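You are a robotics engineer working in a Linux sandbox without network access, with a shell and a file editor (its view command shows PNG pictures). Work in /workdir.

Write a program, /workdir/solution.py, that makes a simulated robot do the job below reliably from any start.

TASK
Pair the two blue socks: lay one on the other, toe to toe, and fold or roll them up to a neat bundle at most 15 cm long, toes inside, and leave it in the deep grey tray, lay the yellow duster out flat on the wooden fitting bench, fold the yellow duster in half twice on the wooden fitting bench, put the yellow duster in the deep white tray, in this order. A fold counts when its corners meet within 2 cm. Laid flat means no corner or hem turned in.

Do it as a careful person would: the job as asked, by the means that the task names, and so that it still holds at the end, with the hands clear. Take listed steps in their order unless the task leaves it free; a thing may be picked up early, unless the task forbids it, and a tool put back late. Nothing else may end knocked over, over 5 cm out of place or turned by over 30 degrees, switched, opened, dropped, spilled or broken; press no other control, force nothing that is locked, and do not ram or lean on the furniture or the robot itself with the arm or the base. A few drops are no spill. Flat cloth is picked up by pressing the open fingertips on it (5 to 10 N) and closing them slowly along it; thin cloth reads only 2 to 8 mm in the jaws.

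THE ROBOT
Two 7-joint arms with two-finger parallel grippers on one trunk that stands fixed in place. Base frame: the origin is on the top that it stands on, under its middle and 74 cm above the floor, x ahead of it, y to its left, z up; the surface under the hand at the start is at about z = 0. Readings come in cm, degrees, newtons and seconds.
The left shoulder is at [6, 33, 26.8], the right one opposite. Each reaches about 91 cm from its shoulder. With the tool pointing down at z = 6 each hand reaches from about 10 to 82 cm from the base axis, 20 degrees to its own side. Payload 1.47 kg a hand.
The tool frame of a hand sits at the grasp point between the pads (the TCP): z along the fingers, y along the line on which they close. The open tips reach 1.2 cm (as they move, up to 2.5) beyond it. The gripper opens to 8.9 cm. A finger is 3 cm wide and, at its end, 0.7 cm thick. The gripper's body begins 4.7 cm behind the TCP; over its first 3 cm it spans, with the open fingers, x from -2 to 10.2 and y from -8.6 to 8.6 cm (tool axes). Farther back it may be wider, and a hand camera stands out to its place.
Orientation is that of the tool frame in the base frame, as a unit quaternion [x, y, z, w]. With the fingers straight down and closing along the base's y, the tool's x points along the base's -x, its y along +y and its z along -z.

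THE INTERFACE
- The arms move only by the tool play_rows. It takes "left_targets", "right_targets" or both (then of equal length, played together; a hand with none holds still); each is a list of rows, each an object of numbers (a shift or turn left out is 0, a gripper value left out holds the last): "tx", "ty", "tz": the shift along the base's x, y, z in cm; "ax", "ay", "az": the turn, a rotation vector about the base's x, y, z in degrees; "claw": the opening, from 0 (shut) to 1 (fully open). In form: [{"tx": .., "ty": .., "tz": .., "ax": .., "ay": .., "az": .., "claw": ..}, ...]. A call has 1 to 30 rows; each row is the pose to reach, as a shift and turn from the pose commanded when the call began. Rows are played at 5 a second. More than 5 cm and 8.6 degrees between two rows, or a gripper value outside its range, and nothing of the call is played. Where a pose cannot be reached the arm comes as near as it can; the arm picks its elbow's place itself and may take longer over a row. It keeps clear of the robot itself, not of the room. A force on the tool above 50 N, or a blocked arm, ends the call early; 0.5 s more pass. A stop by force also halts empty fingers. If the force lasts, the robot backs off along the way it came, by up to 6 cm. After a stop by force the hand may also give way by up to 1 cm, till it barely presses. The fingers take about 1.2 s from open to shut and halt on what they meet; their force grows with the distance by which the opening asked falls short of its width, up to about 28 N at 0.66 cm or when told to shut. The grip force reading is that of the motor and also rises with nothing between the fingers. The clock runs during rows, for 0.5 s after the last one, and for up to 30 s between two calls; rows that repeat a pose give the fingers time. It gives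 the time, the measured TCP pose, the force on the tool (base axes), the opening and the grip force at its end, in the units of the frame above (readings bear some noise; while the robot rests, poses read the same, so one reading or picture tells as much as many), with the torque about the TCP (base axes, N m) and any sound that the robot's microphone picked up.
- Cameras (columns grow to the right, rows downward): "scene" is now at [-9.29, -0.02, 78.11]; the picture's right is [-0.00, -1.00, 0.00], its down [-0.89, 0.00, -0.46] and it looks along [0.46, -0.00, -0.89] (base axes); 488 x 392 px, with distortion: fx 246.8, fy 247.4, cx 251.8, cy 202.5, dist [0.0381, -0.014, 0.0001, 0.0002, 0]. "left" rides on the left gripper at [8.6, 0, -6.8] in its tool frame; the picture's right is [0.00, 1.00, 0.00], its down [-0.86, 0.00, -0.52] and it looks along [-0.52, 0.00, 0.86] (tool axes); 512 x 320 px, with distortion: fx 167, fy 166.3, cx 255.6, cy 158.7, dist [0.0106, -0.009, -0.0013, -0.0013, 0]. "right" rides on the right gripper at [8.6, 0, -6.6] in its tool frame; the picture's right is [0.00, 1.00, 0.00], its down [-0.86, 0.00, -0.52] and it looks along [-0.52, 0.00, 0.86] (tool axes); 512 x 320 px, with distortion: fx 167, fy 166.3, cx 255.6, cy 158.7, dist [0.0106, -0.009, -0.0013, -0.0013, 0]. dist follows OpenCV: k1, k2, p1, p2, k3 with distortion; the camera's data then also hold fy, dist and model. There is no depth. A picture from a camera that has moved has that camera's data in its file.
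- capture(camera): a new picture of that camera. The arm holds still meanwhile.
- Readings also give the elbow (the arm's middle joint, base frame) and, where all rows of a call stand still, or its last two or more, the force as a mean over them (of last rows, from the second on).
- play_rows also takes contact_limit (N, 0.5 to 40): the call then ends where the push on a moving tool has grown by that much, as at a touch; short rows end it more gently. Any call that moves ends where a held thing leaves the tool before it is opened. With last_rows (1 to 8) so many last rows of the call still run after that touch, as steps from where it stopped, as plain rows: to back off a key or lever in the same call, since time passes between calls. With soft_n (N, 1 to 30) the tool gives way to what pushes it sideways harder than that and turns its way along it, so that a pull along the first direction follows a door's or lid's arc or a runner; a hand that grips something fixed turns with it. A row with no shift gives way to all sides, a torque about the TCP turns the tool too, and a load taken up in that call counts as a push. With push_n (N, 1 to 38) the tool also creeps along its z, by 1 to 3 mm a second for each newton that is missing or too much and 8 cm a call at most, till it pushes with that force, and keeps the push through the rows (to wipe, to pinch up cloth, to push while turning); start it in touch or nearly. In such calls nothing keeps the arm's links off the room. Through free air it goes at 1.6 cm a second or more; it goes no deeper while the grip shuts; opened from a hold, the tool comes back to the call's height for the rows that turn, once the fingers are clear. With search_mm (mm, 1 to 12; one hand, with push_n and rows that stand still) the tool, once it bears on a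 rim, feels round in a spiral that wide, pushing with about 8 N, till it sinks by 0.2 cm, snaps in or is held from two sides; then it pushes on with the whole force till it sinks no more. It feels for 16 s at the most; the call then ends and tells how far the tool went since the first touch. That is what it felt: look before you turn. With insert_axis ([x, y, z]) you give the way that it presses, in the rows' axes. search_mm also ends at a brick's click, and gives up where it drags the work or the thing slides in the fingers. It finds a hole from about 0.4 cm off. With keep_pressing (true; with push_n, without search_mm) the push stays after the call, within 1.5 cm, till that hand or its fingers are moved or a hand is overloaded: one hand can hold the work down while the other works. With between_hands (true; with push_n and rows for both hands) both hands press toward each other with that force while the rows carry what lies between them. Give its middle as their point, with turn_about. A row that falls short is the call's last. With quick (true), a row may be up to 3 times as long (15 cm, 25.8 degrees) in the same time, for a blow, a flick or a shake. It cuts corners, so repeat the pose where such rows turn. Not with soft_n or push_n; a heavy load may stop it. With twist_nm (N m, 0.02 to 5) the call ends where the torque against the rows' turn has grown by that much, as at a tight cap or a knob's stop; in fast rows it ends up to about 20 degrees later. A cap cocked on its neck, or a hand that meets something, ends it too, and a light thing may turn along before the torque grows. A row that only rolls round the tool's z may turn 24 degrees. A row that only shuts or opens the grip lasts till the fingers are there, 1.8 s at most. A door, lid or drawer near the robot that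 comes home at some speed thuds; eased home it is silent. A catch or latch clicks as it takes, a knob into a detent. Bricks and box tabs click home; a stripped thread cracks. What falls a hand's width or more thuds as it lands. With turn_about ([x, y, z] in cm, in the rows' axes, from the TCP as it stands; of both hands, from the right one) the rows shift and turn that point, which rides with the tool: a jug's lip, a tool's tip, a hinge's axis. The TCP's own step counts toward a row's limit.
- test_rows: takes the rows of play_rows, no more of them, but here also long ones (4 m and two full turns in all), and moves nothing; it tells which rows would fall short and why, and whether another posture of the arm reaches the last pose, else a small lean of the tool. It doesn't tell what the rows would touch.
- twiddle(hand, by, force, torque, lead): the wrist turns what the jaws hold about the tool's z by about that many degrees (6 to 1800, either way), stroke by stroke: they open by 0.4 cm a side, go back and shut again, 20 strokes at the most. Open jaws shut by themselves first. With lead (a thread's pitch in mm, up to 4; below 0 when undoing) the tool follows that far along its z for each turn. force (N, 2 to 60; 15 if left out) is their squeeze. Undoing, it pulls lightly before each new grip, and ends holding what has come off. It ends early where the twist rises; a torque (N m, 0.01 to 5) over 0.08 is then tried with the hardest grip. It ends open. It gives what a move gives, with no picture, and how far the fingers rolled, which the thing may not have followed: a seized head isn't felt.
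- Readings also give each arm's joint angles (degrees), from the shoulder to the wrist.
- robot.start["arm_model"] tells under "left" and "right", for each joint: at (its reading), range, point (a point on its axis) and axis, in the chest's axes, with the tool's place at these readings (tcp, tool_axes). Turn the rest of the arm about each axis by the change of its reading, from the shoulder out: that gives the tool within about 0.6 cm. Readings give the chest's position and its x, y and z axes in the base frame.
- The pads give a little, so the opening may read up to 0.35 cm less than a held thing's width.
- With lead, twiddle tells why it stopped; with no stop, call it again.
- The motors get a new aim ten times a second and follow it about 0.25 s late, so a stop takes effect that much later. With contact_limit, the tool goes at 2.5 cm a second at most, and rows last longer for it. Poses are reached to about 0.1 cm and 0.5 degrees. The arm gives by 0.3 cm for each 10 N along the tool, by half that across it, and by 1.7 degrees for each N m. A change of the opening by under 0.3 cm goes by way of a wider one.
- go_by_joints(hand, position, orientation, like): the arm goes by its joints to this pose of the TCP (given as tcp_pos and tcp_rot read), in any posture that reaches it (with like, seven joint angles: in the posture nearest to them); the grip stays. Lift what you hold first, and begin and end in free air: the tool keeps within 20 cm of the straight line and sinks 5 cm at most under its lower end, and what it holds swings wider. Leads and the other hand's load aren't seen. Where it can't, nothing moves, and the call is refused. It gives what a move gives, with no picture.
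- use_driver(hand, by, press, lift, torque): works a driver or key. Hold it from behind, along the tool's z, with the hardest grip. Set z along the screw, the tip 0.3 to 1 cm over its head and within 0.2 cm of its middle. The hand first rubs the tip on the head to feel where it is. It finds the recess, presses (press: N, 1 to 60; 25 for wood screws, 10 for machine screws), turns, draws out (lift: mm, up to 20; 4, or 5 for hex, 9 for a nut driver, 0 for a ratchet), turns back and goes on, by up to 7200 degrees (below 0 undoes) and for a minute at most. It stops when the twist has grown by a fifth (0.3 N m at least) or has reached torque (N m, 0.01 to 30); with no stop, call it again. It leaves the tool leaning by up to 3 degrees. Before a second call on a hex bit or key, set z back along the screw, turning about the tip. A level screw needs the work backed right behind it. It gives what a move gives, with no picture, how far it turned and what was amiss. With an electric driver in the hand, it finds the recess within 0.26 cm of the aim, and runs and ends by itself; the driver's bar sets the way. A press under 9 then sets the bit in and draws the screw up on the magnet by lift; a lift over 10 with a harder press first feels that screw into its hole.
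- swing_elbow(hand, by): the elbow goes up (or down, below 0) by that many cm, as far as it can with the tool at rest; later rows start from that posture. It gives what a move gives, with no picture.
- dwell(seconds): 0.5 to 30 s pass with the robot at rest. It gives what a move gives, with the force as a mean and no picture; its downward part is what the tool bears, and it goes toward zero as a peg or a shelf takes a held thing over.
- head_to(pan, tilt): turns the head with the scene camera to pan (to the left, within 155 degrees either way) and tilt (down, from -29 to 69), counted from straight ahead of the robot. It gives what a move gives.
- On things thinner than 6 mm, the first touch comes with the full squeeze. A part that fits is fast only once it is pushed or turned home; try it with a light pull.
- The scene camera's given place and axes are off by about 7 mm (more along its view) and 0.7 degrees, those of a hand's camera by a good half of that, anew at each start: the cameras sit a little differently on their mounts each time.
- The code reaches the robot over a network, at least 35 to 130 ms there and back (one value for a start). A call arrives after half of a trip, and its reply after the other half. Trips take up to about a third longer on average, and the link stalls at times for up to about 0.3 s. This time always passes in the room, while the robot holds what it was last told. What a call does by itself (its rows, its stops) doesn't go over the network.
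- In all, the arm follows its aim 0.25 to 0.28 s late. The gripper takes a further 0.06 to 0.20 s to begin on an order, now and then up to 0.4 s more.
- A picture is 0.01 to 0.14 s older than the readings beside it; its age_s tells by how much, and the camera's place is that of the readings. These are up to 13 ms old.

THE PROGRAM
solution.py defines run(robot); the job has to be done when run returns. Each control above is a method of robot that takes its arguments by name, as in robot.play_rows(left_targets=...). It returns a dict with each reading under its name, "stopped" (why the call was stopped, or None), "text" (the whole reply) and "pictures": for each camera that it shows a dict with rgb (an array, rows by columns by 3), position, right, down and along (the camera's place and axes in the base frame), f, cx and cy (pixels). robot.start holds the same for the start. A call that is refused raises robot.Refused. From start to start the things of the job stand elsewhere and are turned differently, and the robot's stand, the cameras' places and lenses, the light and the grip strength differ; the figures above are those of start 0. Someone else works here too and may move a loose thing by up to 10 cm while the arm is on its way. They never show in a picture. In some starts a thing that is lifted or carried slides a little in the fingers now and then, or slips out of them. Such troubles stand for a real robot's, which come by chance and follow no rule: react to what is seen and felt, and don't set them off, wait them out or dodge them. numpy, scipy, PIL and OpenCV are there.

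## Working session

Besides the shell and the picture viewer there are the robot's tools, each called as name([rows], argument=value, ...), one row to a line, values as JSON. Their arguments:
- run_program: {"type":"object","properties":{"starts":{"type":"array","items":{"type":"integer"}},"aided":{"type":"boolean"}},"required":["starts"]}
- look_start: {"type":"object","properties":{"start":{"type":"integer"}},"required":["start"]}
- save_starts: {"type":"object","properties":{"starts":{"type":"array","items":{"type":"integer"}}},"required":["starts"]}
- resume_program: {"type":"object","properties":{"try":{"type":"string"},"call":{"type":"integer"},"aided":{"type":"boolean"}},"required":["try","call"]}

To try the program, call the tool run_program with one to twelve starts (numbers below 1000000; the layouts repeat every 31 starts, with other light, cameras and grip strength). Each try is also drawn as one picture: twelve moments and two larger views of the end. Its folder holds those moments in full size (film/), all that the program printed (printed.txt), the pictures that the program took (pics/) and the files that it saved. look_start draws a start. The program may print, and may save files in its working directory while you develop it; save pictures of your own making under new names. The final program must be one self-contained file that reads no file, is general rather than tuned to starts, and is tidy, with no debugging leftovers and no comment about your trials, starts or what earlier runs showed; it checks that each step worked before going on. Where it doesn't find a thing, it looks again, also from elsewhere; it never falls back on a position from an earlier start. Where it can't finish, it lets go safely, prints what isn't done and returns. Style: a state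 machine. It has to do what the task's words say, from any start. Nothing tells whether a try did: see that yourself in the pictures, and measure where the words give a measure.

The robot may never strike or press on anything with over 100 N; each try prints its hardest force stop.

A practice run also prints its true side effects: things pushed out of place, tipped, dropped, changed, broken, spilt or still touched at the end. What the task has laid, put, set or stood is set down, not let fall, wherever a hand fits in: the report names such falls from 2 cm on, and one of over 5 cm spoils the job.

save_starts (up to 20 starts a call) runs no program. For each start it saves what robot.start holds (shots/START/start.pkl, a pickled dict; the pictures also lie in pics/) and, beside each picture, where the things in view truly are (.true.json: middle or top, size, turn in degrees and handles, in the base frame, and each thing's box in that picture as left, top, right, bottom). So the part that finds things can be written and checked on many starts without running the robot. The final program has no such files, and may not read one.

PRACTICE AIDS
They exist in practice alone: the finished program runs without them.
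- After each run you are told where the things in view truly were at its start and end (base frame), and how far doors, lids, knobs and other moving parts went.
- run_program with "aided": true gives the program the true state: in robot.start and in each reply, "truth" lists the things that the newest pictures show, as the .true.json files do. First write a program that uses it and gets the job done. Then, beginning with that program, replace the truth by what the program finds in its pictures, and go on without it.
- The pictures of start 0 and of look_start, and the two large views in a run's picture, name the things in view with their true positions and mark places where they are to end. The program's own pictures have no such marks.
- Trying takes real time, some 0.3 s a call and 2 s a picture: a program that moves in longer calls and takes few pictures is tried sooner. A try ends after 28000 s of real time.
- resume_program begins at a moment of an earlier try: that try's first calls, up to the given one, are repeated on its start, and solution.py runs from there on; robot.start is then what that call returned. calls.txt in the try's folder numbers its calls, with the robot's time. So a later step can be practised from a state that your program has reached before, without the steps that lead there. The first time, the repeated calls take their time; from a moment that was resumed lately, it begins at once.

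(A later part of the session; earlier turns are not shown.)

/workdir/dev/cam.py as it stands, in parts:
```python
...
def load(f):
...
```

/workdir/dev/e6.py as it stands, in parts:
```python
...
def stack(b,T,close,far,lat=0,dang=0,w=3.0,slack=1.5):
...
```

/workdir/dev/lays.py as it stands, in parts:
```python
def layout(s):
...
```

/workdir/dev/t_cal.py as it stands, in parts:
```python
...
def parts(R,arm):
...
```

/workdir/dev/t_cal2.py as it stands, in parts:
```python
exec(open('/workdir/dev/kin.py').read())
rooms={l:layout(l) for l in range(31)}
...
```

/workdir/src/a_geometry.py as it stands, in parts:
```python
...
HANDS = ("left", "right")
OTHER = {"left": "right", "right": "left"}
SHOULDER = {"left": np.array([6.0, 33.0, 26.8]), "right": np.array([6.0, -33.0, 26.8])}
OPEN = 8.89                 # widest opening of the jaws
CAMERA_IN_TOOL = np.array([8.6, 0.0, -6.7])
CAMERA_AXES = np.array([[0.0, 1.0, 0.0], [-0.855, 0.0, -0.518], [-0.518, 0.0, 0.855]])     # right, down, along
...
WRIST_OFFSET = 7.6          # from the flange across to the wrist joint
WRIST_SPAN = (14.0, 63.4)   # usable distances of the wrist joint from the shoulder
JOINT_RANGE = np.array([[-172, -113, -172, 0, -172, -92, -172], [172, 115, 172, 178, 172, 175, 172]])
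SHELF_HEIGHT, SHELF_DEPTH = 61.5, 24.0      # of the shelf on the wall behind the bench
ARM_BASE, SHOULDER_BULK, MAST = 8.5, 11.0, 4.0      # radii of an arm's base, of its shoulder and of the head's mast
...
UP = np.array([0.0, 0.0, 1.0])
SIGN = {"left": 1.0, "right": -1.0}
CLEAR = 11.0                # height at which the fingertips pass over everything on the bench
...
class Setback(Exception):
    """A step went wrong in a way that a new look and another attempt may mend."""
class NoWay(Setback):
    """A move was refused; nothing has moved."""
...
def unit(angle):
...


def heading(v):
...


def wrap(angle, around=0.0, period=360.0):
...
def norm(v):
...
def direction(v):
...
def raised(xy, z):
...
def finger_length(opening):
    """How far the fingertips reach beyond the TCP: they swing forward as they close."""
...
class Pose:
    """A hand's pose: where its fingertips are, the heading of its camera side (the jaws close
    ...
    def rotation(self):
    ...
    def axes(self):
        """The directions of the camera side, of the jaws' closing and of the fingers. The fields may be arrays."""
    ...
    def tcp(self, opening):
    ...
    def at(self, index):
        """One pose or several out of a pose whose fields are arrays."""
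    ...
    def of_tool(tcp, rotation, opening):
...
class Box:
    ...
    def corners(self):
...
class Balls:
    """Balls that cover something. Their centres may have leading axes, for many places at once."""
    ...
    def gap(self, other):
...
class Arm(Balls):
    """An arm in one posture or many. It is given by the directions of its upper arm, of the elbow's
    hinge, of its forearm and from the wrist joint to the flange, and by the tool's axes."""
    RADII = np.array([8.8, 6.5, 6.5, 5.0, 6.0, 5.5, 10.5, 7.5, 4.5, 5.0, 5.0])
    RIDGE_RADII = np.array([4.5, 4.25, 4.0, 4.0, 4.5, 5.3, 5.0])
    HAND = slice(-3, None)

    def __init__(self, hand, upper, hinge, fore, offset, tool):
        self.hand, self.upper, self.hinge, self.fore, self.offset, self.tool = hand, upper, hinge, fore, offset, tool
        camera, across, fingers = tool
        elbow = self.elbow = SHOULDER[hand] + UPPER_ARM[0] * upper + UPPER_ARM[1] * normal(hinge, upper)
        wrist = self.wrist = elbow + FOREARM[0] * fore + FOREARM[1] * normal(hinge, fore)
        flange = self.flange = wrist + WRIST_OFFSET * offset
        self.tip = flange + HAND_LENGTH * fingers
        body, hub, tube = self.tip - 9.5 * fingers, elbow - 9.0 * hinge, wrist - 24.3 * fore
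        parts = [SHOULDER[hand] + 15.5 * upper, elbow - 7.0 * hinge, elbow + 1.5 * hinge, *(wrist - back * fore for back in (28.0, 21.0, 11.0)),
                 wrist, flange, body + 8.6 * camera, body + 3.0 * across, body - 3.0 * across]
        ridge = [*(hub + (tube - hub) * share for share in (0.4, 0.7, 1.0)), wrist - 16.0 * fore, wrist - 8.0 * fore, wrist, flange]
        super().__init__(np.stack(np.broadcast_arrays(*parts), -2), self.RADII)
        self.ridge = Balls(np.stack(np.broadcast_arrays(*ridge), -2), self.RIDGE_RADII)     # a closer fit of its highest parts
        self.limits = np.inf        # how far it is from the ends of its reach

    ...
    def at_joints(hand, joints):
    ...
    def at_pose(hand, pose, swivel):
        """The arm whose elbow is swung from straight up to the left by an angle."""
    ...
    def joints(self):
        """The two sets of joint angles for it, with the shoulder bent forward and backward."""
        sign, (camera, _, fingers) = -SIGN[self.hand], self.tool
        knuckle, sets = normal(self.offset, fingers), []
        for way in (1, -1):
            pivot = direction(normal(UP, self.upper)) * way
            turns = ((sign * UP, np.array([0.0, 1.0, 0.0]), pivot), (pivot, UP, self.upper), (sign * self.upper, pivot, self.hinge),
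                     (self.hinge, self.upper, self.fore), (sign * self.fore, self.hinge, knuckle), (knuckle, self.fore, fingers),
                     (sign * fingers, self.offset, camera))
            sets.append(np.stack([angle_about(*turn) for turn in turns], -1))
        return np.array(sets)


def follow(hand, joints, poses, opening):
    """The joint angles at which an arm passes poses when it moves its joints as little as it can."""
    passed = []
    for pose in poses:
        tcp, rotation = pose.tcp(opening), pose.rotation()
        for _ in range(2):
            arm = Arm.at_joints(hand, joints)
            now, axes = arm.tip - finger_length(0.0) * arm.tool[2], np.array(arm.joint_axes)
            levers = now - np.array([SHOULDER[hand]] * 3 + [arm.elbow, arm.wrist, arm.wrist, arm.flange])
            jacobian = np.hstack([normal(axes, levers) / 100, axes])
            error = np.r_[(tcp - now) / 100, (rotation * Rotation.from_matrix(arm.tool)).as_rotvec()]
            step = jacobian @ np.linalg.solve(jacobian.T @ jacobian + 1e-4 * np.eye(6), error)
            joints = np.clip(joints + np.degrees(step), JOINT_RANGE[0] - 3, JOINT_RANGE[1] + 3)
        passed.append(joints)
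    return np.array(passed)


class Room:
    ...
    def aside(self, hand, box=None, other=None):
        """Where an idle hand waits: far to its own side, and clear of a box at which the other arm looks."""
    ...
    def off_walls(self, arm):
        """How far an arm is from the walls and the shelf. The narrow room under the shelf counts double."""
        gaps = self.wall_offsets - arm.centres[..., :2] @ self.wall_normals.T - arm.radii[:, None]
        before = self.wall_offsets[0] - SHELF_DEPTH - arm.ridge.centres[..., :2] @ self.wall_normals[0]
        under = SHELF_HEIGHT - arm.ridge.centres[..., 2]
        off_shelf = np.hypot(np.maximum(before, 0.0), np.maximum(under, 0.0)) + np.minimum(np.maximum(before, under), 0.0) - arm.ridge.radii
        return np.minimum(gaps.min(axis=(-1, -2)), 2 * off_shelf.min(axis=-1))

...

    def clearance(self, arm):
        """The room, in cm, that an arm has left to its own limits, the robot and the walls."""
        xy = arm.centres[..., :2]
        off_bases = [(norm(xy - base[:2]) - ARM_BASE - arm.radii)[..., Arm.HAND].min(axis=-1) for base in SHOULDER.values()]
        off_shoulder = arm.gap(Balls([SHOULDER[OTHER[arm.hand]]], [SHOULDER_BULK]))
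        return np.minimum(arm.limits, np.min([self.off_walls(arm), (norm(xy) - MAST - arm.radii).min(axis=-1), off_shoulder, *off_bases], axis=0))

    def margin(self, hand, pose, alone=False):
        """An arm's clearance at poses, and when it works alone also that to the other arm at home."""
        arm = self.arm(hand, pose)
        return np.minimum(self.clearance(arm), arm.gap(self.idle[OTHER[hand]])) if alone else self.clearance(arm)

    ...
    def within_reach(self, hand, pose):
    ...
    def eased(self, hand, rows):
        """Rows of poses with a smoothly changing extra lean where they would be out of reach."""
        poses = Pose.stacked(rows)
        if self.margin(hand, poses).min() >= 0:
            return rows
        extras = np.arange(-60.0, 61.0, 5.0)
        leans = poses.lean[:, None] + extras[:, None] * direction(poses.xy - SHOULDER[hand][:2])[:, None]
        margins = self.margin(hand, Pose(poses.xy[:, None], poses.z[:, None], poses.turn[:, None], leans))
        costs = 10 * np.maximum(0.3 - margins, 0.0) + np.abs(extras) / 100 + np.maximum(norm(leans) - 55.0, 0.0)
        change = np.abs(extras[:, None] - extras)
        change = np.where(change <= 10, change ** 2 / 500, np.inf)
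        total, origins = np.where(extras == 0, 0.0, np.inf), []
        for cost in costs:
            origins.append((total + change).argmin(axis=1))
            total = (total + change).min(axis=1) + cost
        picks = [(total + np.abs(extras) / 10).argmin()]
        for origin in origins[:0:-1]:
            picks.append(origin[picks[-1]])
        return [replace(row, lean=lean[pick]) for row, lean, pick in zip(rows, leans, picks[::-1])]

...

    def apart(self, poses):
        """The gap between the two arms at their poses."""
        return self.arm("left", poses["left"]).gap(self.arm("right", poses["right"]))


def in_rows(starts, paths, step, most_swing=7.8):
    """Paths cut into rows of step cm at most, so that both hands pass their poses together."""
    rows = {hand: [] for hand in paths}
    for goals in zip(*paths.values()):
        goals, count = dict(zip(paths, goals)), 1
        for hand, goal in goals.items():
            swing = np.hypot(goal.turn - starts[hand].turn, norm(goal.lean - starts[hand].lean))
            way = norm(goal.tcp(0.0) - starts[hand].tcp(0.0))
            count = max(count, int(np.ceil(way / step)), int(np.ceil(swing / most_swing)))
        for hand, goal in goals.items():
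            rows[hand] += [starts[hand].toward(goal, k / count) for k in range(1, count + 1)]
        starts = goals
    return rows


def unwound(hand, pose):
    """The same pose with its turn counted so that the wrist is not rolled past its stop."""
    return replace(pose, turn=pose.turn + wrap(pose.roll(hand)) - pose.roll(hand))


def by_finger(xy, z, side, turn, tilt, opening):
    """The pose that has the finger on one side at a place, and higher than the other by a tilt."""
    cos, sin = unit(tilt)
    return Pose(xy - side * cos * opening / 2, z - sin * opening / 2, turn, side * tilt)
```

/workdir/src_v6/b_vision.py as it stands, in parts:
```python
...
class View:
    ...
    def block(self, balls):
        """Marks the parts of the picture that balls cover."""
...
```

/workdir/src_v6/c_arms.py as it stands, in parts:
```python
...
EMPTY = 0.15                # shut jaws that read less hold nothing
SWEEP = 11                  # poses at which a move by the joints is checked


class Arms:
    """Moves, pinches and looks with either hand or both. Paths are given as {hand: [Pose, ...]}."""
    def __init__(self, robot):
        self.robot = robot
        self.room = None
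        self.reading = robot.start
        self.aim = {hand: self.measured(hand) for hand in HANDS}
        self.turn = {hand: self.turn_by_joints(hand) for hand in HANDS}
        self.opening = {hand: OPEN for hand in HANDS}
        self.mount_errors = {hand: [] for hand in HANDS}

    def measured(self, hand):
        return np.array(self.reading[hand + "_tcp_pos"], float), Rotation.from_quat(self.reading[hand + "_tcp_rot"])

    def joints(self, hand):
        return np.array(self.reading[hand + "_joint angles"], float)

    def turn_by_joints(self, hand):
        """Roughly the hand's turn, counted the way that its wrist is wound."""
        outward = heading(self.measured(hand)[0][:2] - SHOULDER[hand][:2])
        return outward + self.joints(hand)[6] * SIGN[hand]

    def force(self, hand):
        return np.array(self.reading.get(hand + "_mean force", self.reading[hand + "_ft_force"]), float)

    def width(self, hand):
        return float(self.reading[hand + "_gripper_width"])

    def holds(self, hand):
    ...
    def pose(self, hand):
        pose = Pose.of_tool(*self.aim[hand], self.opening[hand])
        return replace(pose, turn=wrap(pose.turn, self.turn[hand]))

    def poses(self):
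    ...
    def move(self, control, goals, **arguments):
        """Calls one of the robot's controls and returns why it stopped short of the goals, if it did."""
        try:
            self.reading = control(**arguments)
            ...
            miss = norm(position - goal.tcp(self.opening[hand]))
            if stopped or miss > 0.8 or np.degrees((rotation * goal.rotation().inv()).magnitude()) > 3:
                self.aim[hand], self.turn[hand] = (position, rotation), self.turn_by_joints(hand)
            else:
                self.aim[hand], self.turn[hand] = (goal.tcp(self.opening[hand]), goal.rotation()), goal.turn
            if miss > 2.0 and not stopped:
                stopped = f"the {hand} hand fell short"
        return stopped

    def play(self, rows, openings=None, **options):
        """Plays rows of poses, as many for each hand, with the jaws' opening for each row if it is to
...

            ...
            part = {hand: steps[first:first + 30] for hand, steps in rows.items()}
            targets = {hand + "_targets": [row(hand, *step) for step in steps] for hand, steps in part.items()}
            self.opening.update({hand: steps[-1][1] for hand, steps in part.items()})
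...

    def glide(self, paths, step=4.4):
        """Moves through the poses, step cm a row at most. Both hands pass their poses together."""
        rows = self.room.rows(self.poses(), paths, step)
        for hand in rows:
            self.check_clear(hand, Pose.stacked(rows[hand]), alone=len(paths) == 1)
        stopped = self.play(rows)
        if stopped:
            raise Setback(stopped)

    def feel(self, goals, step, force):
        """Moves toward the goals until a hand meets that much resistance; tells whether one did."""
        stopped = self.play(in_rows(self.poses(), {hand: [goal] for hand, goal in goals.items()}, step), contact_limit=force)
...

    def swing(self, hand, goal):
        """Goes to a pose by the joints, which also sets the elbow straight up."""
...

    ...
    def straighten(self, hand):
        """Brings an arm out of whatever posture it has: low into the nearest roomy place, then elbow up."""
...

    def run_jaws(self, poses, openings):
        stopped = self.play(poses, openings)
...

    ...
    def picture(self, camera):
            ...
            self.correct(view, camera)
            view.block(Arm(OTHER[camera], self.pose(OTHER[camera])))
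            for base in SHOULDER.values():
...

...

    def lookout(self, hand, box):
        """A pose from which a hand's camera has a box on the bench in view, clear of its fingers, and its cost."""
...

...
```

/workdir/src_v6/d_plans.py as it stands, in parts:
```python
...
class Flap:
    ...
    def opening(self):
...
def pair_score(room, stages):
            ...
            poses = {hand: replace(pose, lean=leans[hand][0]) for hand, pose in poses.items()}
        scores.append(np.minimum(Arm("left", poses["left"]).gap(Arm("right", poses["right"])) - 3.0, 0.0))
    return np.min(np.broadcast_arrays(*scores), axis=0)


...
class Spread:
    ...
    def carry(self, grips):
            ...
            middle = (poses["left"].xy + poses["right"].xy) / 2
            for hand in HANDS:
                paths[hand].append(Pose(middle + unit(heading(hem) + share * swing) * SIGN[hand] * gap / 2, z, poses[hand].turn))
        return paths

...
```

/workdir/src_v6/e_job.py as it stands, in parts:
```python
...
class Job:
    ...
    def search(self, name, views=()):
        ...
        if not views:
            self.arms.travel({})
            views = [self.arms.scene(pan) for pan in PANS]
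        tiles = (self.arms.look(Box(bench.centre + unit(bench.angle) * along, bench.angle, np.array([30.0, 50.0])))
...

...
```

```bash
cd /workdir; python - <<'E'
s=open('src/a_geometry.py').read()
s=s.replace("RADII = np.array([8.8, 6.5, 6.5,","RADII = np.array([8.8, 6.7, 6.5,").replace("[4.5, 4.25, 4.0, 4.0, 4.5, 5.3, 5.0]","[6.0, 6.0, 5.2, 5.0, 5.0, 5.5, 5.0]").replace("elbow - 7.0 * hinge","elbow - 8.0 * hinge")
s=s.replace("WRIST_SPAN = (14.0, 63.4)","WRIST_SPAN = (16.5, 63.4)")
s=s.replace("JOINT_RANGE = np.array([[-172, -113, -172, 0, -172, -92, -172], [172, 115, 172, 178, 172, 175, 172]])","JOINT_RANGE = np.array([[-175, -116, -175, -3, -175, -95, -175], [175, 118, 175, 181, 175, 178, 175]])")
s=s.replace("np.clip(joints + np.degrees(step), JOINT_RANGE[0] - 3, JOINT_RANGE[1] + 3)","np.clip(joints + np.degrees(step), *JOINT_RANGE)")
s=s.replace("        return np.array(sets)\n","""        return wrap(np.array(sets), JOINT_RANGE.mean(axis=0))

    def pose(self, opening):
        return Pose.of_tool(self.tip - finger_length(0.0) * self.tool[2], Rotation.from_matrix(self.tool).inv(), opening)
""")
s=s.replace('''def follow(hand, joints, poses, opening):''','''def off_stops(joints):
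    """By how many degrees postures are within the joints' ranges."""
    return np.minimum(joints - JOINT_RANGE[0], JOINT_RANGE[1] - joints).min(axis=-1)


def follow(hand, joints, poses, opening):''')
s=s.replace('''    def apart(self, poses):
        """The gap between the two arms at their poses."""
        return self.arm("left", poses["left"]).gap(self.arm("right", poses["right"]))
''','''    def apart(self, poses):
        """The gap between the two arms at their poses."""
        return self.arm("left", poses["left"]).gap(self.arm("right", poses["right"]))

    def postures(self, hand, pose, opening):
        """The sets of joint angles with which an arm takes a pose."""
        sets = self.arm(hand, pose).joints()
        usable = off_stops(sets[:, :]) >= min(off_stops(sets).max(), 4.0)
        return np.array([follow(hand, joints, [pose], opening)[0] for joints in sets[usable]])

    def cramp(self, hand, starts, ends, other):
        """How cramped moves by the joints are: near zero for a short one through free air."""
        arm = Arm.at_joints(hand, sweep(starts, ends))
        first, last = arm.tip[..., :1, :], arm.tip[..., -1:, :]
        bow, gaps = norm(arm.tip - sweep(first[..., 0, :], last[..., 0, :])), arm.gap(other)
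        sag = np.maximum(np.minimum(first, last)[..., 2] - 3.0, CLEAR - 2.0) - arm.tip[..., 2]
        lacks = (1.0 - self.clearance(arm), 2.5 - gaps, (8.0 - gaps) / 30, (bow - 16.0) / 2, sag)
        lacks = sum(np.maximum(lack, 0.0) for lack in lacks)
        unavoidable = sweep(lacks[..., :1], lacks[..., -1:])[..., 0]
        return (np.maximum(lacks - unavoidable, 0.0) + lacks / 4).sum(axis=-1) + np.abs(ends - starts).max(axis=-1) / 400

    def stops(self, hand, z, roll):
        """Roomy postures by way of which an arm may travel."""
        bearing, reach, swivel = (v.ravel() for v in np.meshgrid(SIGN[hand] * np.arange(-90.0, 61.0, 15.0), np.arange(29.0, 70.0, 8.0), (-30.0, 0.0, 30.0)))
        arm = Arm.at_pose(hand, Pose(SHOULDER[hand][:2] + reach[:, None] * unit(bearing), z, bearing + roll), swivel)
        sets = arm.joints()
        return sets[(self.clearance(arm) > 0.5) & (off_stops(sets) > 4.0)]

    def route(self, hand, start, ends, other):
        """The least cramped way from a posture to one of several, direct or with one or two stops: its cramp and its postures."""
        backward = 0.5 * (ends[:, 1] < 0) * (self.swivel[hand] != 0)        # from there the elbow would rise on the way out
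        direct = self.cramp(hand, start, ends, other) + backward
        ways = [(direct.min(), [ends[direct.argmin()]])]
        if direct.min() > 2 * STOP:
            z = max(Arm.at_joints(hand, np.array([start, ends[0]])).tip[:, 2].min(), CLEAR)
            stops = self.stops(hand, z, np.clip(SIGN[hand] * (start[6] + ends[0, 6]) / 2, -140.0, 140.0))
            out, onward = self.cramp(hand, start, stops, other) + STOP, self.cramp(hand, stops[:, None], ends, other) + backward
            end, onward = ends[onward.argmin(axis=1)], onward.min(axis=1)
            ways += [(out[i] + onward[i], [stops[i], end[i]]) for i in np.argsort(out + onward)[:1]]
            if min(cramp for cramp, _ in ways) > 4 * STOP:
                i, j = (v.ravel() for v in np.meshgrid(np.argsort(out)[:16], np.argsort(onward)[:16]))
                total = out[i] + self.cramp(hand, stops[i], stops[j], other) + STOP + onward[j]
                ways += [(total[k], [stops[i[k]], stops[j[k]], end[j[k]]]) for k in np.argsort(total)[:1]]
        return min(ways, key=lambda way: way[0])


def sweep(start, end):
    """Evenly spaced steps from start to end, along a new axis before the last."""
    return start[..., None, :] + (end - start)[..., None, :] * np.linspace(0.0, 1.0, 15)[:, None]
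''').replace("off_stops(sets[:, :])","off_stops(sets)")
s=s.replace("SIGN = {","STOP = 0.8                  # what a stop on the way counts against a cm that an arm lacks of free room\nSIGN = {")
s=s.replace("off_stops","in_range")
open('src/a_geometry.py','w').write(s)

s=open('src/c_arms.py').read()
s=s.replace("SWEEP = 11                  # poses at which a move by the joints is checked\n","")
s=s.replace("        self.turn = {hand: self.turn_by_joints(hand) for hand in HANDS}\n","")
a=s.index("    def turn_by_joints"); b=s.index("    def force(")
s=s[:a]+'''    def arm(self, hand):
        return Arm.at_joints(hand, self.joints(hand))

'''+s[b:]
s=s.replace('''        pose = Pose.of_tool(*self.aim[hand], self.opening[hand])
        return replace(pose, turn=wrap(pose.turn, self.turn[hand]))
''','''        """The pose that a hand was told to take, with its turn counted the way that its wrist is wound."""
        pose = Pose.of_tool(*self.aim[hand], self.opening[hand])
        return replace(pose, turn=wrap(pose.turn, pose.turn - pose.roll(hand) + SIGN[hand] * self.joints(hand)[6]))
''')
s=s.replace('''            if stopped or miss > 0.8 or np.degrees((rotation * goal.rotation().inv()).magnitude()) > 3:
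                self.aim[hand], self.turn[hand] = (position, rotation), self.turn_by_joints(hand)
            else:
                self.aim[hand], self.turn[hand] = (goal.tcp(self.opening[hand]), goal.rotation()), goal.turn
''','''            astray = stopped or miss > 0.8 or np.degrees((rotation * goal.rotation().inv()).magnitude()) > 3
            self.aim[hand] = (position, rotation) if astray else (goal.tcp(self.opening[hand]), goal.rotation())
''')
a=s.index("    def glide("); b=s.index("    def feel(")
s=s[:a]+'''    def glide(self, paths, step=4.4):
        """Moves through the poses, step cm a row at most. Both hands pass their poses together."""
        rows = self.room.rows(self.poses(), paths, step)
        for hand in rows:
            if not self.clear(hand, follow(hand, self.joints(hand), rows[hand], self.opening[hand]), alone=len(rows) == 1).all():
                raise NoWay(f"the {hand} arm would touch something")
        stopped = self.play(rows)
        if stopped:
            raise Setback(stopped)

'''+s[b:]
a=s.index("    def swing("); b=s.index("    def run_jaws(")
s=s[:a]+'''    def clear(self, hand, postures, alone):
        """Which postures keep an arm off the walls, and if it moves alone also off the other arm."""
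        now, then, other = self.arm(hand), Arm.at_joints(hand, postures), self.arm(OTHER[hand])
        off_other = then.gap(other) > min(now.gap(other) - 0.5, -1.5)
        return (self.room.off_walls(then) > min(self.room.off_walls(now) - 0.2, -0.6)) & (off_other | (not alone))

    def swing(self, hand, goal, posture):
        """Goes to a pose by the joints."""
        if not self.clear(hand, sweep(self.joints(hand), posture), alone=True).all():
            raise NoWay(f"the {hand} arm would touch something")
        stopped = self.move(self.robot.go_by_joints, {hand: goal}, hand=hand, position=goal.tcp(self.opening[hand]).tolist(),
                            orientation=goal.rotation().as_quat().tolist(), like=posture.tolist())
        if stopped:
            raise Setback(stopped)

    def itinerary(self, legs):
        """How cramped it is to take the hands to poses one after the other, and the swings that do it."""
        joints, total, swings = {hand: self.joints(hand) for hand in HANDS}, 0.0, []
        for hand, goal in legs:
            ends = self.room.postures(hand, goal, self.opening[hand])
            if norm(Arm.at_joints(hand, ends[0]).centres - Arm.at_joints(hand, joints[hand]).centres).max() > 1.5:
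                cramp, way = self.room.route(hand, joints[hand], ends, Arm.at_joints(OTHER[hand], joints[OTHER[hand]]))
                swings += [(hand, Arm.at_joints(hand, stop).pose(self.opening[hand]), stop) for stop in way[:-1]] + [(hand, goal, way[-1])]
                total, joints[hand] = total + cramp, way[-1]
        return total, swings

    def travel(self, goals, openings=()):
        """Takes hands through free air to their goals, one after the other, and a hand without one home."""
        goals = {hand: self.room.within_reach(hand, replace(goal, z=max(goal.z, CLEAR))) for hand, goal in goals.items()}
        goals, jaws = {**self.room.home, **goals}, {**self.opening, **dict(openings)}
        rising = {hand: [replace(now, z=max(now.z, CLEAR))] for hand, now in self.poses().items()
                  if now.z < CLEAR - 1.5 or jaws[hand] != self.opening[hand]}
        if rising:
            self.opening.update(jaws)
            self.glide(rising)
        plans = []
        for by_home, (first, second) in product((0, 1), OTHER.items()):
            plans.append(self.itinerary([(second, self.room.home[second])] * by_home + [(first, goals[first]), (second, goals[second])]))
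            if plans[-1][0] < 3 * STOP:
                break
        for hand, goal, posture in min(plans, key=lambda plan: plan[0])[1]:
            try:
                self.swing(hand, goal, posture)
            except NoWay:
                self.glide({hand: [unwound(hand, goal)]})

'''+s[b:]
s=s.replace("view.block(Arm(OTHER[camera], self.pose(OTHER[camera])))","view.block(self.arm(OTHER[camera]))")
a=s.index("    def lookout(")
s=s[:a]+'''    def lookouts(self, hand, box):
        """The best poses from which a hand's camera has a box on the bench in view, clear of its fingers, each with its cost."""
        height, slant, roll = (v.ravel() for v in np.meshgrid((36.0, 44.0), np.arange(-24.0, 33.0, 8.0), np.arange(-135.0, 136.0, 22.5)))
        now, outward = self.pose(hand), direction(box.centre - SHOULDER[hand][:2])
        turn = heading(outward) + roll
        poses = Pose(np.zeros(2), 0.0, turn, unit(turn) * 13.0 + outward * slant[:, None])
        camera = raised(box.centre - outward * (height * np.tan(np.radians(slant)))[:, None], height)
        tool = np.stack(poses.axes(), -2)
        tip = camera - poses.tcp(OPEN) - CAMERA_IN_TOOL @ tool
        poses = replace(poses, xy=tip[:, :2], z=tip[:, 2])
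        right, down, along = np.einsum("ct,ntb,nmb->cnm", CAMERA_AXES, tool, raised(box.corners(), 0.0) - camera[:, None])
        cut = np.max([np.abs(right) - 1.4 * along, -down - 0.88 * along, down - 0.13 * along], axis=(0, 2))
        costs = (np.maximum(cut, 0.0) + height / 8 + np.abs(slant) / 4 + np.abs(turn - now.turn) / 90 + norm(poses.xy - now.xy) / 40
                 - 100 * np.minimum(self.room.margin(hand, poses, alone=True) - 1.5, 0.0))
        return [(costs[i], hand, poses.at(i)) for i in np.argsort(costs)[:4]]

    def look(self, box):
        """A picture of a part of the bench from above; by the hand that is holding something, if one is."""
        holding = [hand for hand in HANDS if self.holds(hand)]
        least, choice = np.inf, None
        for cost, hand, pose in sorted(chain(*(self.lookouts(hand, box) for hand in holding or HANDS)), key=lambda option: option[0]):
            if cost + 2 * STOP < least:
                ends = self.room.postures(hand, pose, OPEN)
                cost += 2 * self.room.route(hand, self.joints(hand), ends, self.room.idle[OTHER[hand]])[0]
                least, choice = min((least, choice), (cost, (hand, pose)), key=lambda option: option[0])
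        hand, pose = choice
        self.travel({hand: pose, OTHER[hand]: self.room.aside(OTHER[hand], box, self.room.arm(hand, pose))}, {} if holding else {hand: OPEN})
        return self.picture(hand)
'''
open('src/c_arms.py','w').write(s)

import re
s=open('src/d_plans.py').read()
s=re.sub(r"Arm\(hand, ([\w.]+)\)\.roll",r"\1.roll(hand)",s)
s=s.replace('Arm("left", poses["left"]).gap(Arm("right", poses["right"]))','room.apart(poses)')
open('src/d_plans.py','w').write(s)
s=open('src/e_job.py').read()
s=s.replace('''        for hand in HANDS:
            self.arms.straighten(hand)
''','''        self.arms.travel({})
''')
open('src/e_job.py','w').write(s)
E
grep -n "Arm(" src/[b-e]*.py
cat > dev/fake.py <<'E'
exec(open('/workdir/dev/kin.py').read())
class Fake:
    """kinematic stand-in with the min-norm follower"""
    class Refused(Exception): pass
    def __init__(s,start,verbose=True):
        s.start=dict(pickle.load(open(f'/workdir/shots/{start}/start.pkl','rb'))); s.r=dict(s.start); s.verbose=verbose; s.rows=s.swings=0; s.room=None; s.worst={}; s.t=0
    def put(s,hand,J):
        a=Arm.at_joints(hand,J); s.r[hand+'_tcp_pos']=list(a.tip-finger_length(0.)*a.tool[2]); s.r[hand+'_tcp_rot']=list(Rotation.from_matrix(a.tool).inv().as_quat()); s.r[hand+'_joint angles']=list(J)
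    def watch(s,hand,Q):
        a=Arm.at_joints(hand,Q)
        for k,x in(('wall',s.room.off_walls(a).min()),('clear',s.room.clearance(a).min()),('range',in_range(Q).min())): s.worst[k]=min(s.worst.get(k,9),round(float(x),1))
    def go_by_joints(s,hand,position,orientation,like):
        if s.verbose: print('swing',hand,np.round(position),np.round(like))
        p=Pose.of_tool(np.array(position),Rotation.from_quat(orientation),0.); q=follow(hand,np.array(like),[p]*3,0.)[-1]
        Q=sweep(np.array(s.r[hand+'_joint angles']),q); t=Arm.at_joints(hand,Q).tip
        if norm(t[-1]-raised(p.xy,p.z))>0.5: raise s.Refused('out of reach')
        if norm(t-sweep(t[0],t[-1])).max()>22 or t[:,2].min()<min(t[0,2],t[-1,2])-5: raise s.Refused('bow')
        s.watch(hand,Q); s.t+=1+np.abs(Q[-1]-Q[0]).max()/60
        s.put(hand,q); s.swings+=1; return dict(s.r,stopped=None)
    def play_rows(s,**k):
        for hand in HANDS:
            if hand+'_targets' in k:
                T=k[hand+'_targets']; assert len(T)<=30; prev=(np.zeros(3),Rotation.identity()); P=[]
                for t in T:
                    cur=(np.array([t['tx'],t['ty'],t['tz']]),Rotation.from_rotvec([t['ax'],t['ay'],t['az']],degrees=True))
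                    assert norm(cur[0]-prev[0])<5 and np.degrees((cur[1]*prev[1].inv()).magnitude())<8.6,(norm(cur[0]-prev[0]),np.degrees((cur[1]*prev[1].inv()).magnitude())); prev=cur
                    P.append(Pose.of_tool(np.array(s.r[hand+'_tcp_pos'])+cur[0],cur[1]*Rotation.from_quat(s.r[hand+'_tcp_rot']),0.))
                Q=follow(hand,np.array(s.r[hand+'_joint angles']),P,0.); s.watch(hand,Q); s.put(hand,Q[-1])
                s.r[hand+'_gripper_width']=max(T[-1]['claw']*OPEN,0.8); s.rows+=len(T)
        s.t+=0.7+len(T)/5
        return dict(s.r,stopped=None)
    def swing_elbow(s,hand,by):
        q=np.array(s.r[hand+'_joint angles']); a=Arm.at_joints(hand,q); p=a.pose(0.); w=a.swivel(); z=a.elbow[2]+by; s.elbows=getattr(s,'elbows',0)+1
        for _ in range(40):
            w+=2*np.sign(w)*-np.sign(by); S=Arm.at_pose(hand,p,w).joints(); n=follow(hand,S[np.abs(S-q).max(1).argmin()],[p],0.)[0]
            if np.abs(n-q).max()>60: break
            q=n
            if (Arm.at_joints(hand,q).elbow[2]-z)*by>0: break
        s.put(hand,q); return dict(s.r,stopped=None)
E
cat > dev/t_home.py <<'E'
exec(open('/workdir/dev/fake.py').read())
import time
for s in sorted(map(int,sys.argv[1:] or os.listdir('/workdir/shots')),key=lambda s:(s%31,s)):
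    r=Fake(s,bool(sys.argv[1:])); A=Arms(r); A.room=r.room=layout(s%31); t=time.time(); w0=min(A.room.off_walls(A.arm(h)) for h in HANDS)
    try: A.travel({}); e=''
    except Setback as x: e=str(x)
    if e or r.swings!=2 or r.rows or r.worst['clear']<0 or s<31 and A.room.swivel['right']: print(s,s%31,list(map(int,A.room.swivel.values())),'%.1f'%w0,r.swings,r.rows,r.worst,'%.2f'%(time.time()-t),e,A.joints('right')[:4].round())
E
python dev/t_home.py
```

```text
31 0 [0, 0] 14.7 3 0 {'wall': 1.2, 'clear': 1.2, 'range': 9} 0.05  [-50. -27.  -0. 161.]
62 0 [0, 0] 10.3 3 0 {'wall': 1.2, 'clear': 1.2, 'range': 9} 0.04  [-50. -27.  -0. 161.]
1 1 [0, 25] 8.1 2 0 {'wall': 1.5, 'clear': 1.5, 'range': 9} 0.01  [-48. -34.  40. 160.]
2 2 [0, 25] 3.5 3 0 {'wall': 1.5, 'clear': 1.5, 'range': 9} 0.03  [ 142.   34. -140.  160.]
33 2 [0, 25] 1.5 3 0 {'wall': 1.5, 'clear': 1.5, 'range': 9} 0.03  [ 142.   34. -140.  160.]
64 2 [0, 25] 1.8 3 0 {'wall': 1.5, 'clear': 1.5, 'range': 9} 0.03  [ 142.   34. -140.  160.]
250 2 [0, 25] 1.1 3 0 {'wall': 1.1, 'clear': 1.1, 'range': 9} 0.03  [ 142.   34. -140.  160.]
312 2 [0, 25] 2.9 3 0 {'wall': 1.5, 'clear': 1.5, 'range': 9} 0.03  [ 142.   34. -140.  160.]
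3 3 [0, 25] -0.2 4 0 {'wall': -0.2, 'clear': -0.2, 'range': 9} 0.18  [ 157.   34. -140.  160.]
34 3 [0, 25] 0.1 3 0 {'wall': 0.1, 'clear': 0.1, 'range': 9} 0.10  [ 157.   34. -140.  160.]
4 4 [0, 0] 14.3 3 0 {'wall': 1.2, 'clear': 1.2, 'range': 9} 0.04  [-50. -27.  -0. 161.]
5 5 [0, 25] -3.4 3 0 {'wall': -3.4, 'clear': -3.4, 'range': 9} 0.17  [ 157.   34. -140.  160.]
36 5 [0, 25] 0.9 3 0 {'wall': 0.9, 'clear': 0.6, 'range': 9} 0.10  [ 157.   34. -140.  160.]
67 5 [0, 25] -1.4 4 0 {'wall': -1.4, 'clear': -1.4, 'range': 9} 0.17  [ 157.   34. -140.  160.]
6 6 [0, 25] 4.2 2 0 {'wall': 1.5, 'clear': 1.5, 'range': 9} 0.01  [ 142.   34. -140.  160.]
7 7 [0, 0] 11.9 3 0 {'wall': 1.2, 'clear': 1.2, 'range': 9} 0.04  [-50. -27.  -0. 161.]
8 8 [0, 0] 14.1 3 0 {'wall': 1.2, 'clear': 1.2, 'range': 9} 0.04  [-50. -27.  -0. 161.]
10 10 [0, 25] -0.9 3 0 {'wall': -0.9, 'clear': -0.9, 'range': 9} 0.03  [ 157.   34. -140.  160.]
11 11 [0, 0] 9.2 3 0 {'wall': 1.2, 'clear': 1.2, 'range': 9} 0.04  [-50. -27.  -0. 161.]
12 12 [0, 25] -0.5 3 0 {'wall': -0.5, 'clear': -0.5, 'range': 9} 0.10  [ 157.   34. -140.  160.]
13 13 [0, 25] 1.5 3 0 {'wall': 1.5, 'clear': 1.2, 'range': 9} 0.03  [-38. -34.  40. 160.]
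44 13 [0, 25] -2.4 3 0 {'wall': -2.4, 'clear': -2.4, 'range': 0.1} 0.10  [ 142.   34. -140.  160.]
75 13 [0, 25] 1.5 3 0 {'wall': 1.5, 'clear': 1.5, 'range': 9} 0.03  [-38. -34.  40. 160.]
106 13 [0, 25] 1.5 3 0 {'wall': 1.5, 'clear': 1.5, 'range': 9} 0.03  [-38. -34.  40. 160.]
14 14 [0, 25] -0.4 2 0 {'wall': -0.4, 'clear': -0.4, 'range': 9} 0.01  [-48. -34.  40. 160.]
16 16 [0, 25] 1.8 3 0 {'wall': 1.5, 'clear': 1.5, 'range': 9} 0.03  [ 142.   34. -140.  160.]
47 16 [0, 25] 2.8 3 0 {'wall': 1.5, 'clear': 1.5, 'range': 9} 0.03  [ 142.   34. -140.  160.]
78 16 [0, 25] -2.1 3 0 {'wall': -2.1, 'clear': -2.1, 'range': 9} 0.03  [ 142.   34. -140.  160.]
17 17 [0, 25] -1.6 2 0 {'wall': -1.6, 'clear': -1.6, 'range': 9} 0.01  [ 142.   34. -140.  160.]
19 19 [0, 0] 13.8 3 0 {'wall': 1.2, 'clear': 1.2, 'range': 9} 0.04  [-50. -27.  -0. 161.]
20 20 [0, 0] 16.9 3 0 {'wall': 1.2, 'clear': 1.2, 'range': 9} 0.04  [-50. -27.  -0. 161.]
21 21 [0, 25] -2.4 4 0 {'wall': -2.4, 'clear': -2.4, 'range': 9} 0.18  [ 157.   34. -140.  160.]
22 22 [0, 25] 1.9 3 0 {'wall': 1.5, 'clear': 0.2, 'range': 9} 0.03  [ 142.   34. -140.  160.]
53 22 [0, 25] 0.6 3 0 {'wall': 0.6, 'clear': 0.6, 'range': 9} 0.03  [ 142.   34. -140.  160.]
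23 23 [0, 25] 4.2 2 0 {'wall': 1.5, 'clear': 1.5, 'range': 9} 0.01  [ 142.   34. -140.  160.]
24 24 [0, 25] -5.8 4 0 {'wall': -5.8, 'clear': -5.8, 'range': 9} 0.19  [ 157.   34. -140.  160.]
55 24 [0, 25] -4.5 4 0 {'wall': -4.5, 'clear': -4.5, 'range': 9} 0.18  [ 157.   34. -140.  160.]
25 25 [0, 25] 0.5 4 0 {'wall': 0.5, 'clear': 0.5, 'range': 9} 0.18  [ 157.   34. -140.  160.]
56 25 [0, 25] 0.1 3 0 {'wall': 0.1, 'clear': 0.1, 'range': 9} 0.03  [ 157.   34. -140.  160.]
27 27 [0, 25] 0.3 3 0 {'wall': 0.3, 'clear': 0.3, 'range': 9} 0.03  [ 157.   34. -140.  160.]
58 27 [0, 25] -0.4 4 0 {'wall': -0.4, 'clear': -0.4, 'range': 9} 0.18  [ 157.   34. -140.  160.]
28 28 [0, 25] -0.5 3 0 {'wall': -0.5, 'clear': -0.5, 'range': 9} 0.10  [ 157.   34. -140.  160.]
29 29 [0, 25] 1.5 3 0 {'wall': 1.5, 'clear': 1.5, 'range': 9} 0.03  [ 142.   34. -140.  160.]
60 29 [0, 25] 2.0 3 0 {'wall': 1.5, 'clear': 1.5, 'range': 9} 0.04  [ 142.   34. -140.  160.]
91 29 [0, 25] 2.3 3 0 {'wall': 1.5, 'clear': 1.5, 'range': 9} 0.03  [ 142.   34. -140.  160.]
```

```bash
cd /workdir; python - <<'E'
s=open('src/a_geometry.py').read()
s=s.replace('''        """How far an arm is from the walls and the shelf. The narrow room under the shelf counts double."""''','''        """How far each part of an arm is from the walls and the shelf. The narrow room under the shelf counts double."""''')
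s=s.replace("        return np.minimum(gaps.min(axis=(-1, -2)), 2 * off_shelf.min(axis=-1))","        return np.concatenate([np.minimum(gaps[..., 0], gaps[..., 1]), 2 * off_shelf], axis=-1)")
a=s.index("    def clearance("); b=s.index("    def margin(")
s=s[:a]+'''    def off_robot(self, arm):
        """How far an arm is from the robot's fixed parts."""
        xy = arm.centres[..., :2]
        off_bases = [(norm(xy - base[:2]) - ARM_BASE - arm.radii)[..., Arm.HAND].min(axis=-1) for base in SHOULDER.values()]
        off_shoulder = arm.gap(Balls([SHOULDER[OTHER[arm.hand]]], [SHOULDER_BULK]))
        return np.min([(norm(xy) - MAST - arm.radii).min(axis=-1), off_shoulder, *off_bases], axis=0)

    def clearance(self, arm):
        """The room, in cm, that an arm has left to its own limits, the robot and the walls."""
        return np.minimum(arm.limits, np.minimum(self.off_walls(arm).min(axis=-1), self.off_robot(arm)))

'''+s[b:]
a=s.index("        lacks = (1.0 - self.clearance(arm)"); b=s.index("    def stops(")
s=s[:a]+'''        others = np.stack([1.0 - self.off_robot(arm), 2.5 - gaps, (8.0 - gaps) / 30, (bow - 16.0) / 2, sag], -1)
        lacks = np.maximum(np.concatenate([1.0 - self.off_walls(arm), others], -1), 0.0)
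        beyond_ends = np.maximum(lacks - sweep(lacks[..., 0, :], lacks[..., -1, :]), 0.0)
        return (beyond_ends + lacks / 4).sum(axis=(-1, -2)) + np.abs(ends - starts).max(axis=-1) / 400

'''+s[b:]
open('src/a_geometry.py','w').write(s)
s=open('src/c_arms.py').read()
s=s.replace("        return (self.room.off_walls(then) > min(self.room.off_walls(now) - 0.2, -0.6)) & (off_other | (not alone))",
"        off_walls = self.room.off_walls(then) > np.minimum(self.room.off_walls(now) - 0.2, -0.6)\n        return off_walls.all(axis=-1) & (off_other | (not alone))")
open('src/c_arms.py','w').write(s)
E
sed -i 's/w0=min(A.room.off_walls(A.arm(h)) for/w0=min(A.room.off_walls(A.arm(h)).min() for/; s/if e or r.swings!=2 or r.rows or r.worst\[.clear.\]<0 or s<31 and A.room.swivel\[.right.\]:/if e or r.swings>3 or r.rows or r.worst["clear"]<0:/' dev/t_home.py; python dev/t_home.py
python - <<'E'
import glob,collections
for pat in('inspect_socks0','inspect_duster0'):
    print(pat,sorted({int(f.split('start')[1].split('/')[0])%31 for f in glob.glob(f'/workdir/runs/*/views/*{pat}*')}))
import json
for t in json.load(open('/workdir/shots/0/pics/000_scene.true.json'))['things']: print(t)
E
```

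```text
3 3 [0, 25] -0.2 4 0 {'wall': -0.2, 'clear': -0.2, 'range': 9} 0.19  [ 157.   34. -140.  160.]
34 3 [0, 25] 0.1 4 0 {'wall': 0.1, 'clear': 0.1, 'range': 9} 0.19  [ 157.   34. -140.  160.]
5 5 [0, 25] -3.4 4 0 {'wall': -3.4, 'clear': -3.4, 'range': 9} 0.18  [ 157.   34. -140.  160.]
67 5 [0, 25] -1.4 4 0 {'wall': -1.4, 'clear': -1.4, 'range': 9} 0.18  [ 157.   34. -140.  160.]
10 10 [0, 25] -0.9 3 0 {'wall': -0.9, 'clear': -0.9, 'range': 9} 0.03  [ 157.   34. -140.  160.]
12 12 [0, 25] -0.5 3 0 {'wall': -0.5, 'clear': -0.5, 'range': 9} 0.11  [ 157.   34. -140.  160.]
44 13 [0, 25] -2.4 3 0 {'wall': -2.4, 'clear': -2.4, 'range': 0.1} 0.10  [ 142.   34. -140.  160.]
14 14 [0, 25] -0.4 2 0 {'wall': -0.4, 'clear': -0.4, 'range': 9} 0.01  [-48. -34.  40. 160.]
78 16 [0, 25] -2.1 3 0 {'wall': -2.1, 'clear': -2.1, 'range': 9} 0.10  [ 142.   34. -140.  160.]
17 17 [0, 25] -1.6 2 0 {'wall': -1.6, 'clear': -1.6, 'range': 9} 0.03  [ 142.   34. -140.  160.]
21 21 [0, 25] -2.4 4 0 {'wall': -2.4, 'clear': -2.4, 'range': 9} 0.17  [ 157.   34. -140.  160.]
24 24 [0, 25] -5.8 4 0 {'wall': -5.8, 'clear': -5.8, 'range': 9} 0.18  [ 157.   34. -140.  160.]
55 24 [0, 25] -4.5 4 0 {'wall': -4.5, 'clear': -4.5, 'range': 9} 0.17  [ 157.   34. -140.  160.]
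25 25 [0, 25] 0.5 4 0 {'wall': 0.5, 'clear': 0.5, 'range': 9} 0.18  [ 157.   34. -140.  160.]
58 27 [0, 25] -0.4 4 0 {'wall': -0.4, 'clear': -0.4, 'range': 9} 0.18  [ 157.   34. -140.  160.]
28 28 [0, 25] -0.5 3 0 {'wall': -0.5, 'clear': -0.5, 'range': 9} 0.11  [ 157.   34. -140.  160.]
inspect_socks0 [0, 1, 2, 3, 5, 7, 8, 9, 10, 11, 13, 14, 15, 16, 19, 20, 21, 24, 30]
inspect_duster0 [0, 1, 2, 3, 4, 5, 7, 8, 9, 10, 11, 13, 14, 15, 16, 19, 20, 24, 30]
{'name': 'blue sock', 'centre': [40.0, 58.6, 0.3], 'corners': [[22.2, 63.4, 0.6], [23.3, 57.7, 0.5], [59.4, 60.1, 0.3], [55.7, 66.7, 0.6]], 'top_z': 1.0, 'own_corners': [[21.9, 63.0, 0.6], [39.4, 50.2, 0.2], [59.4, 60.1, 0.3], [55.7, 66.7, 0.6]], 'lies_open': 1.0, 'neck': [37.2, 59.8, 0.2], 'box': [86, 140, 120, 208]}
{'name': 'blue sock', 'centre': [40.0, 46.9, 0.3], 'corners': [[22.3, 51.7, 0.6], [23.3, 46.0, 0.5], [59.4, 48.4, 0.3], [55.7, 55.0, 0.6]], 'top_z': 1.0, 'own_corners': [[21.9, 51.3, 0.6], [39.4, 38.5, 0.2], [59.4, 48.4, 0.3], [55.7, 55.0, 0.6]], 'lies_open': 1.0, 'neck': [37.2, 48.1, 0.2], 'box': [113, 140, 151, 203]}
{'name': 'yellow duster', 'centre': [56.2, 32.4, 1.9], 'corners': [[48.5, 34.9, 0.7], [49.6, 22.8, 1.3], [64.7, 26.0, 1.9], [60.3, 42.5, 1.5]], 'top_z': 5.6, 'own_corners': [[65.4, 38.7, 1.5], [64.7, 28.0, 0.3], [45.4, 26.5, 0.5], [60.3, 42.5, 1.5]], 'lies_open': 0.3, 'box': [148, 124, 196, 169]}
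{'name': 'wooden fitting bench', 'top': [34.5, -0.5, 0.0], 'size': [134.0, 78.0], 'yaw': -90.0}
{'name': 'deep white tray', 'top': [25.5, 9.8, 0.4], 'size': [20.2, 19.2], 'yaw': -34.0}
{'name': 'deep white tray', 'centre': [25.5, 9.8, 2.3], 'size': [21.0, 20.0, 4.6], 'yaw': -34.0, 'tilt': 0, 'foot_top_z': [0.0, 4.6], 'box': [181, 176, 266, 257]}
{'name': 'deep grey tray', 'centre': [7.2, 54.9, 2.3], 'size': [20.0, 19.0, 4.6], 'yaw': -92.0, 'tilt': 0, 'foot_top_z': [0.0, 4.6], 'box': [19, 276, 108, 305]}
```

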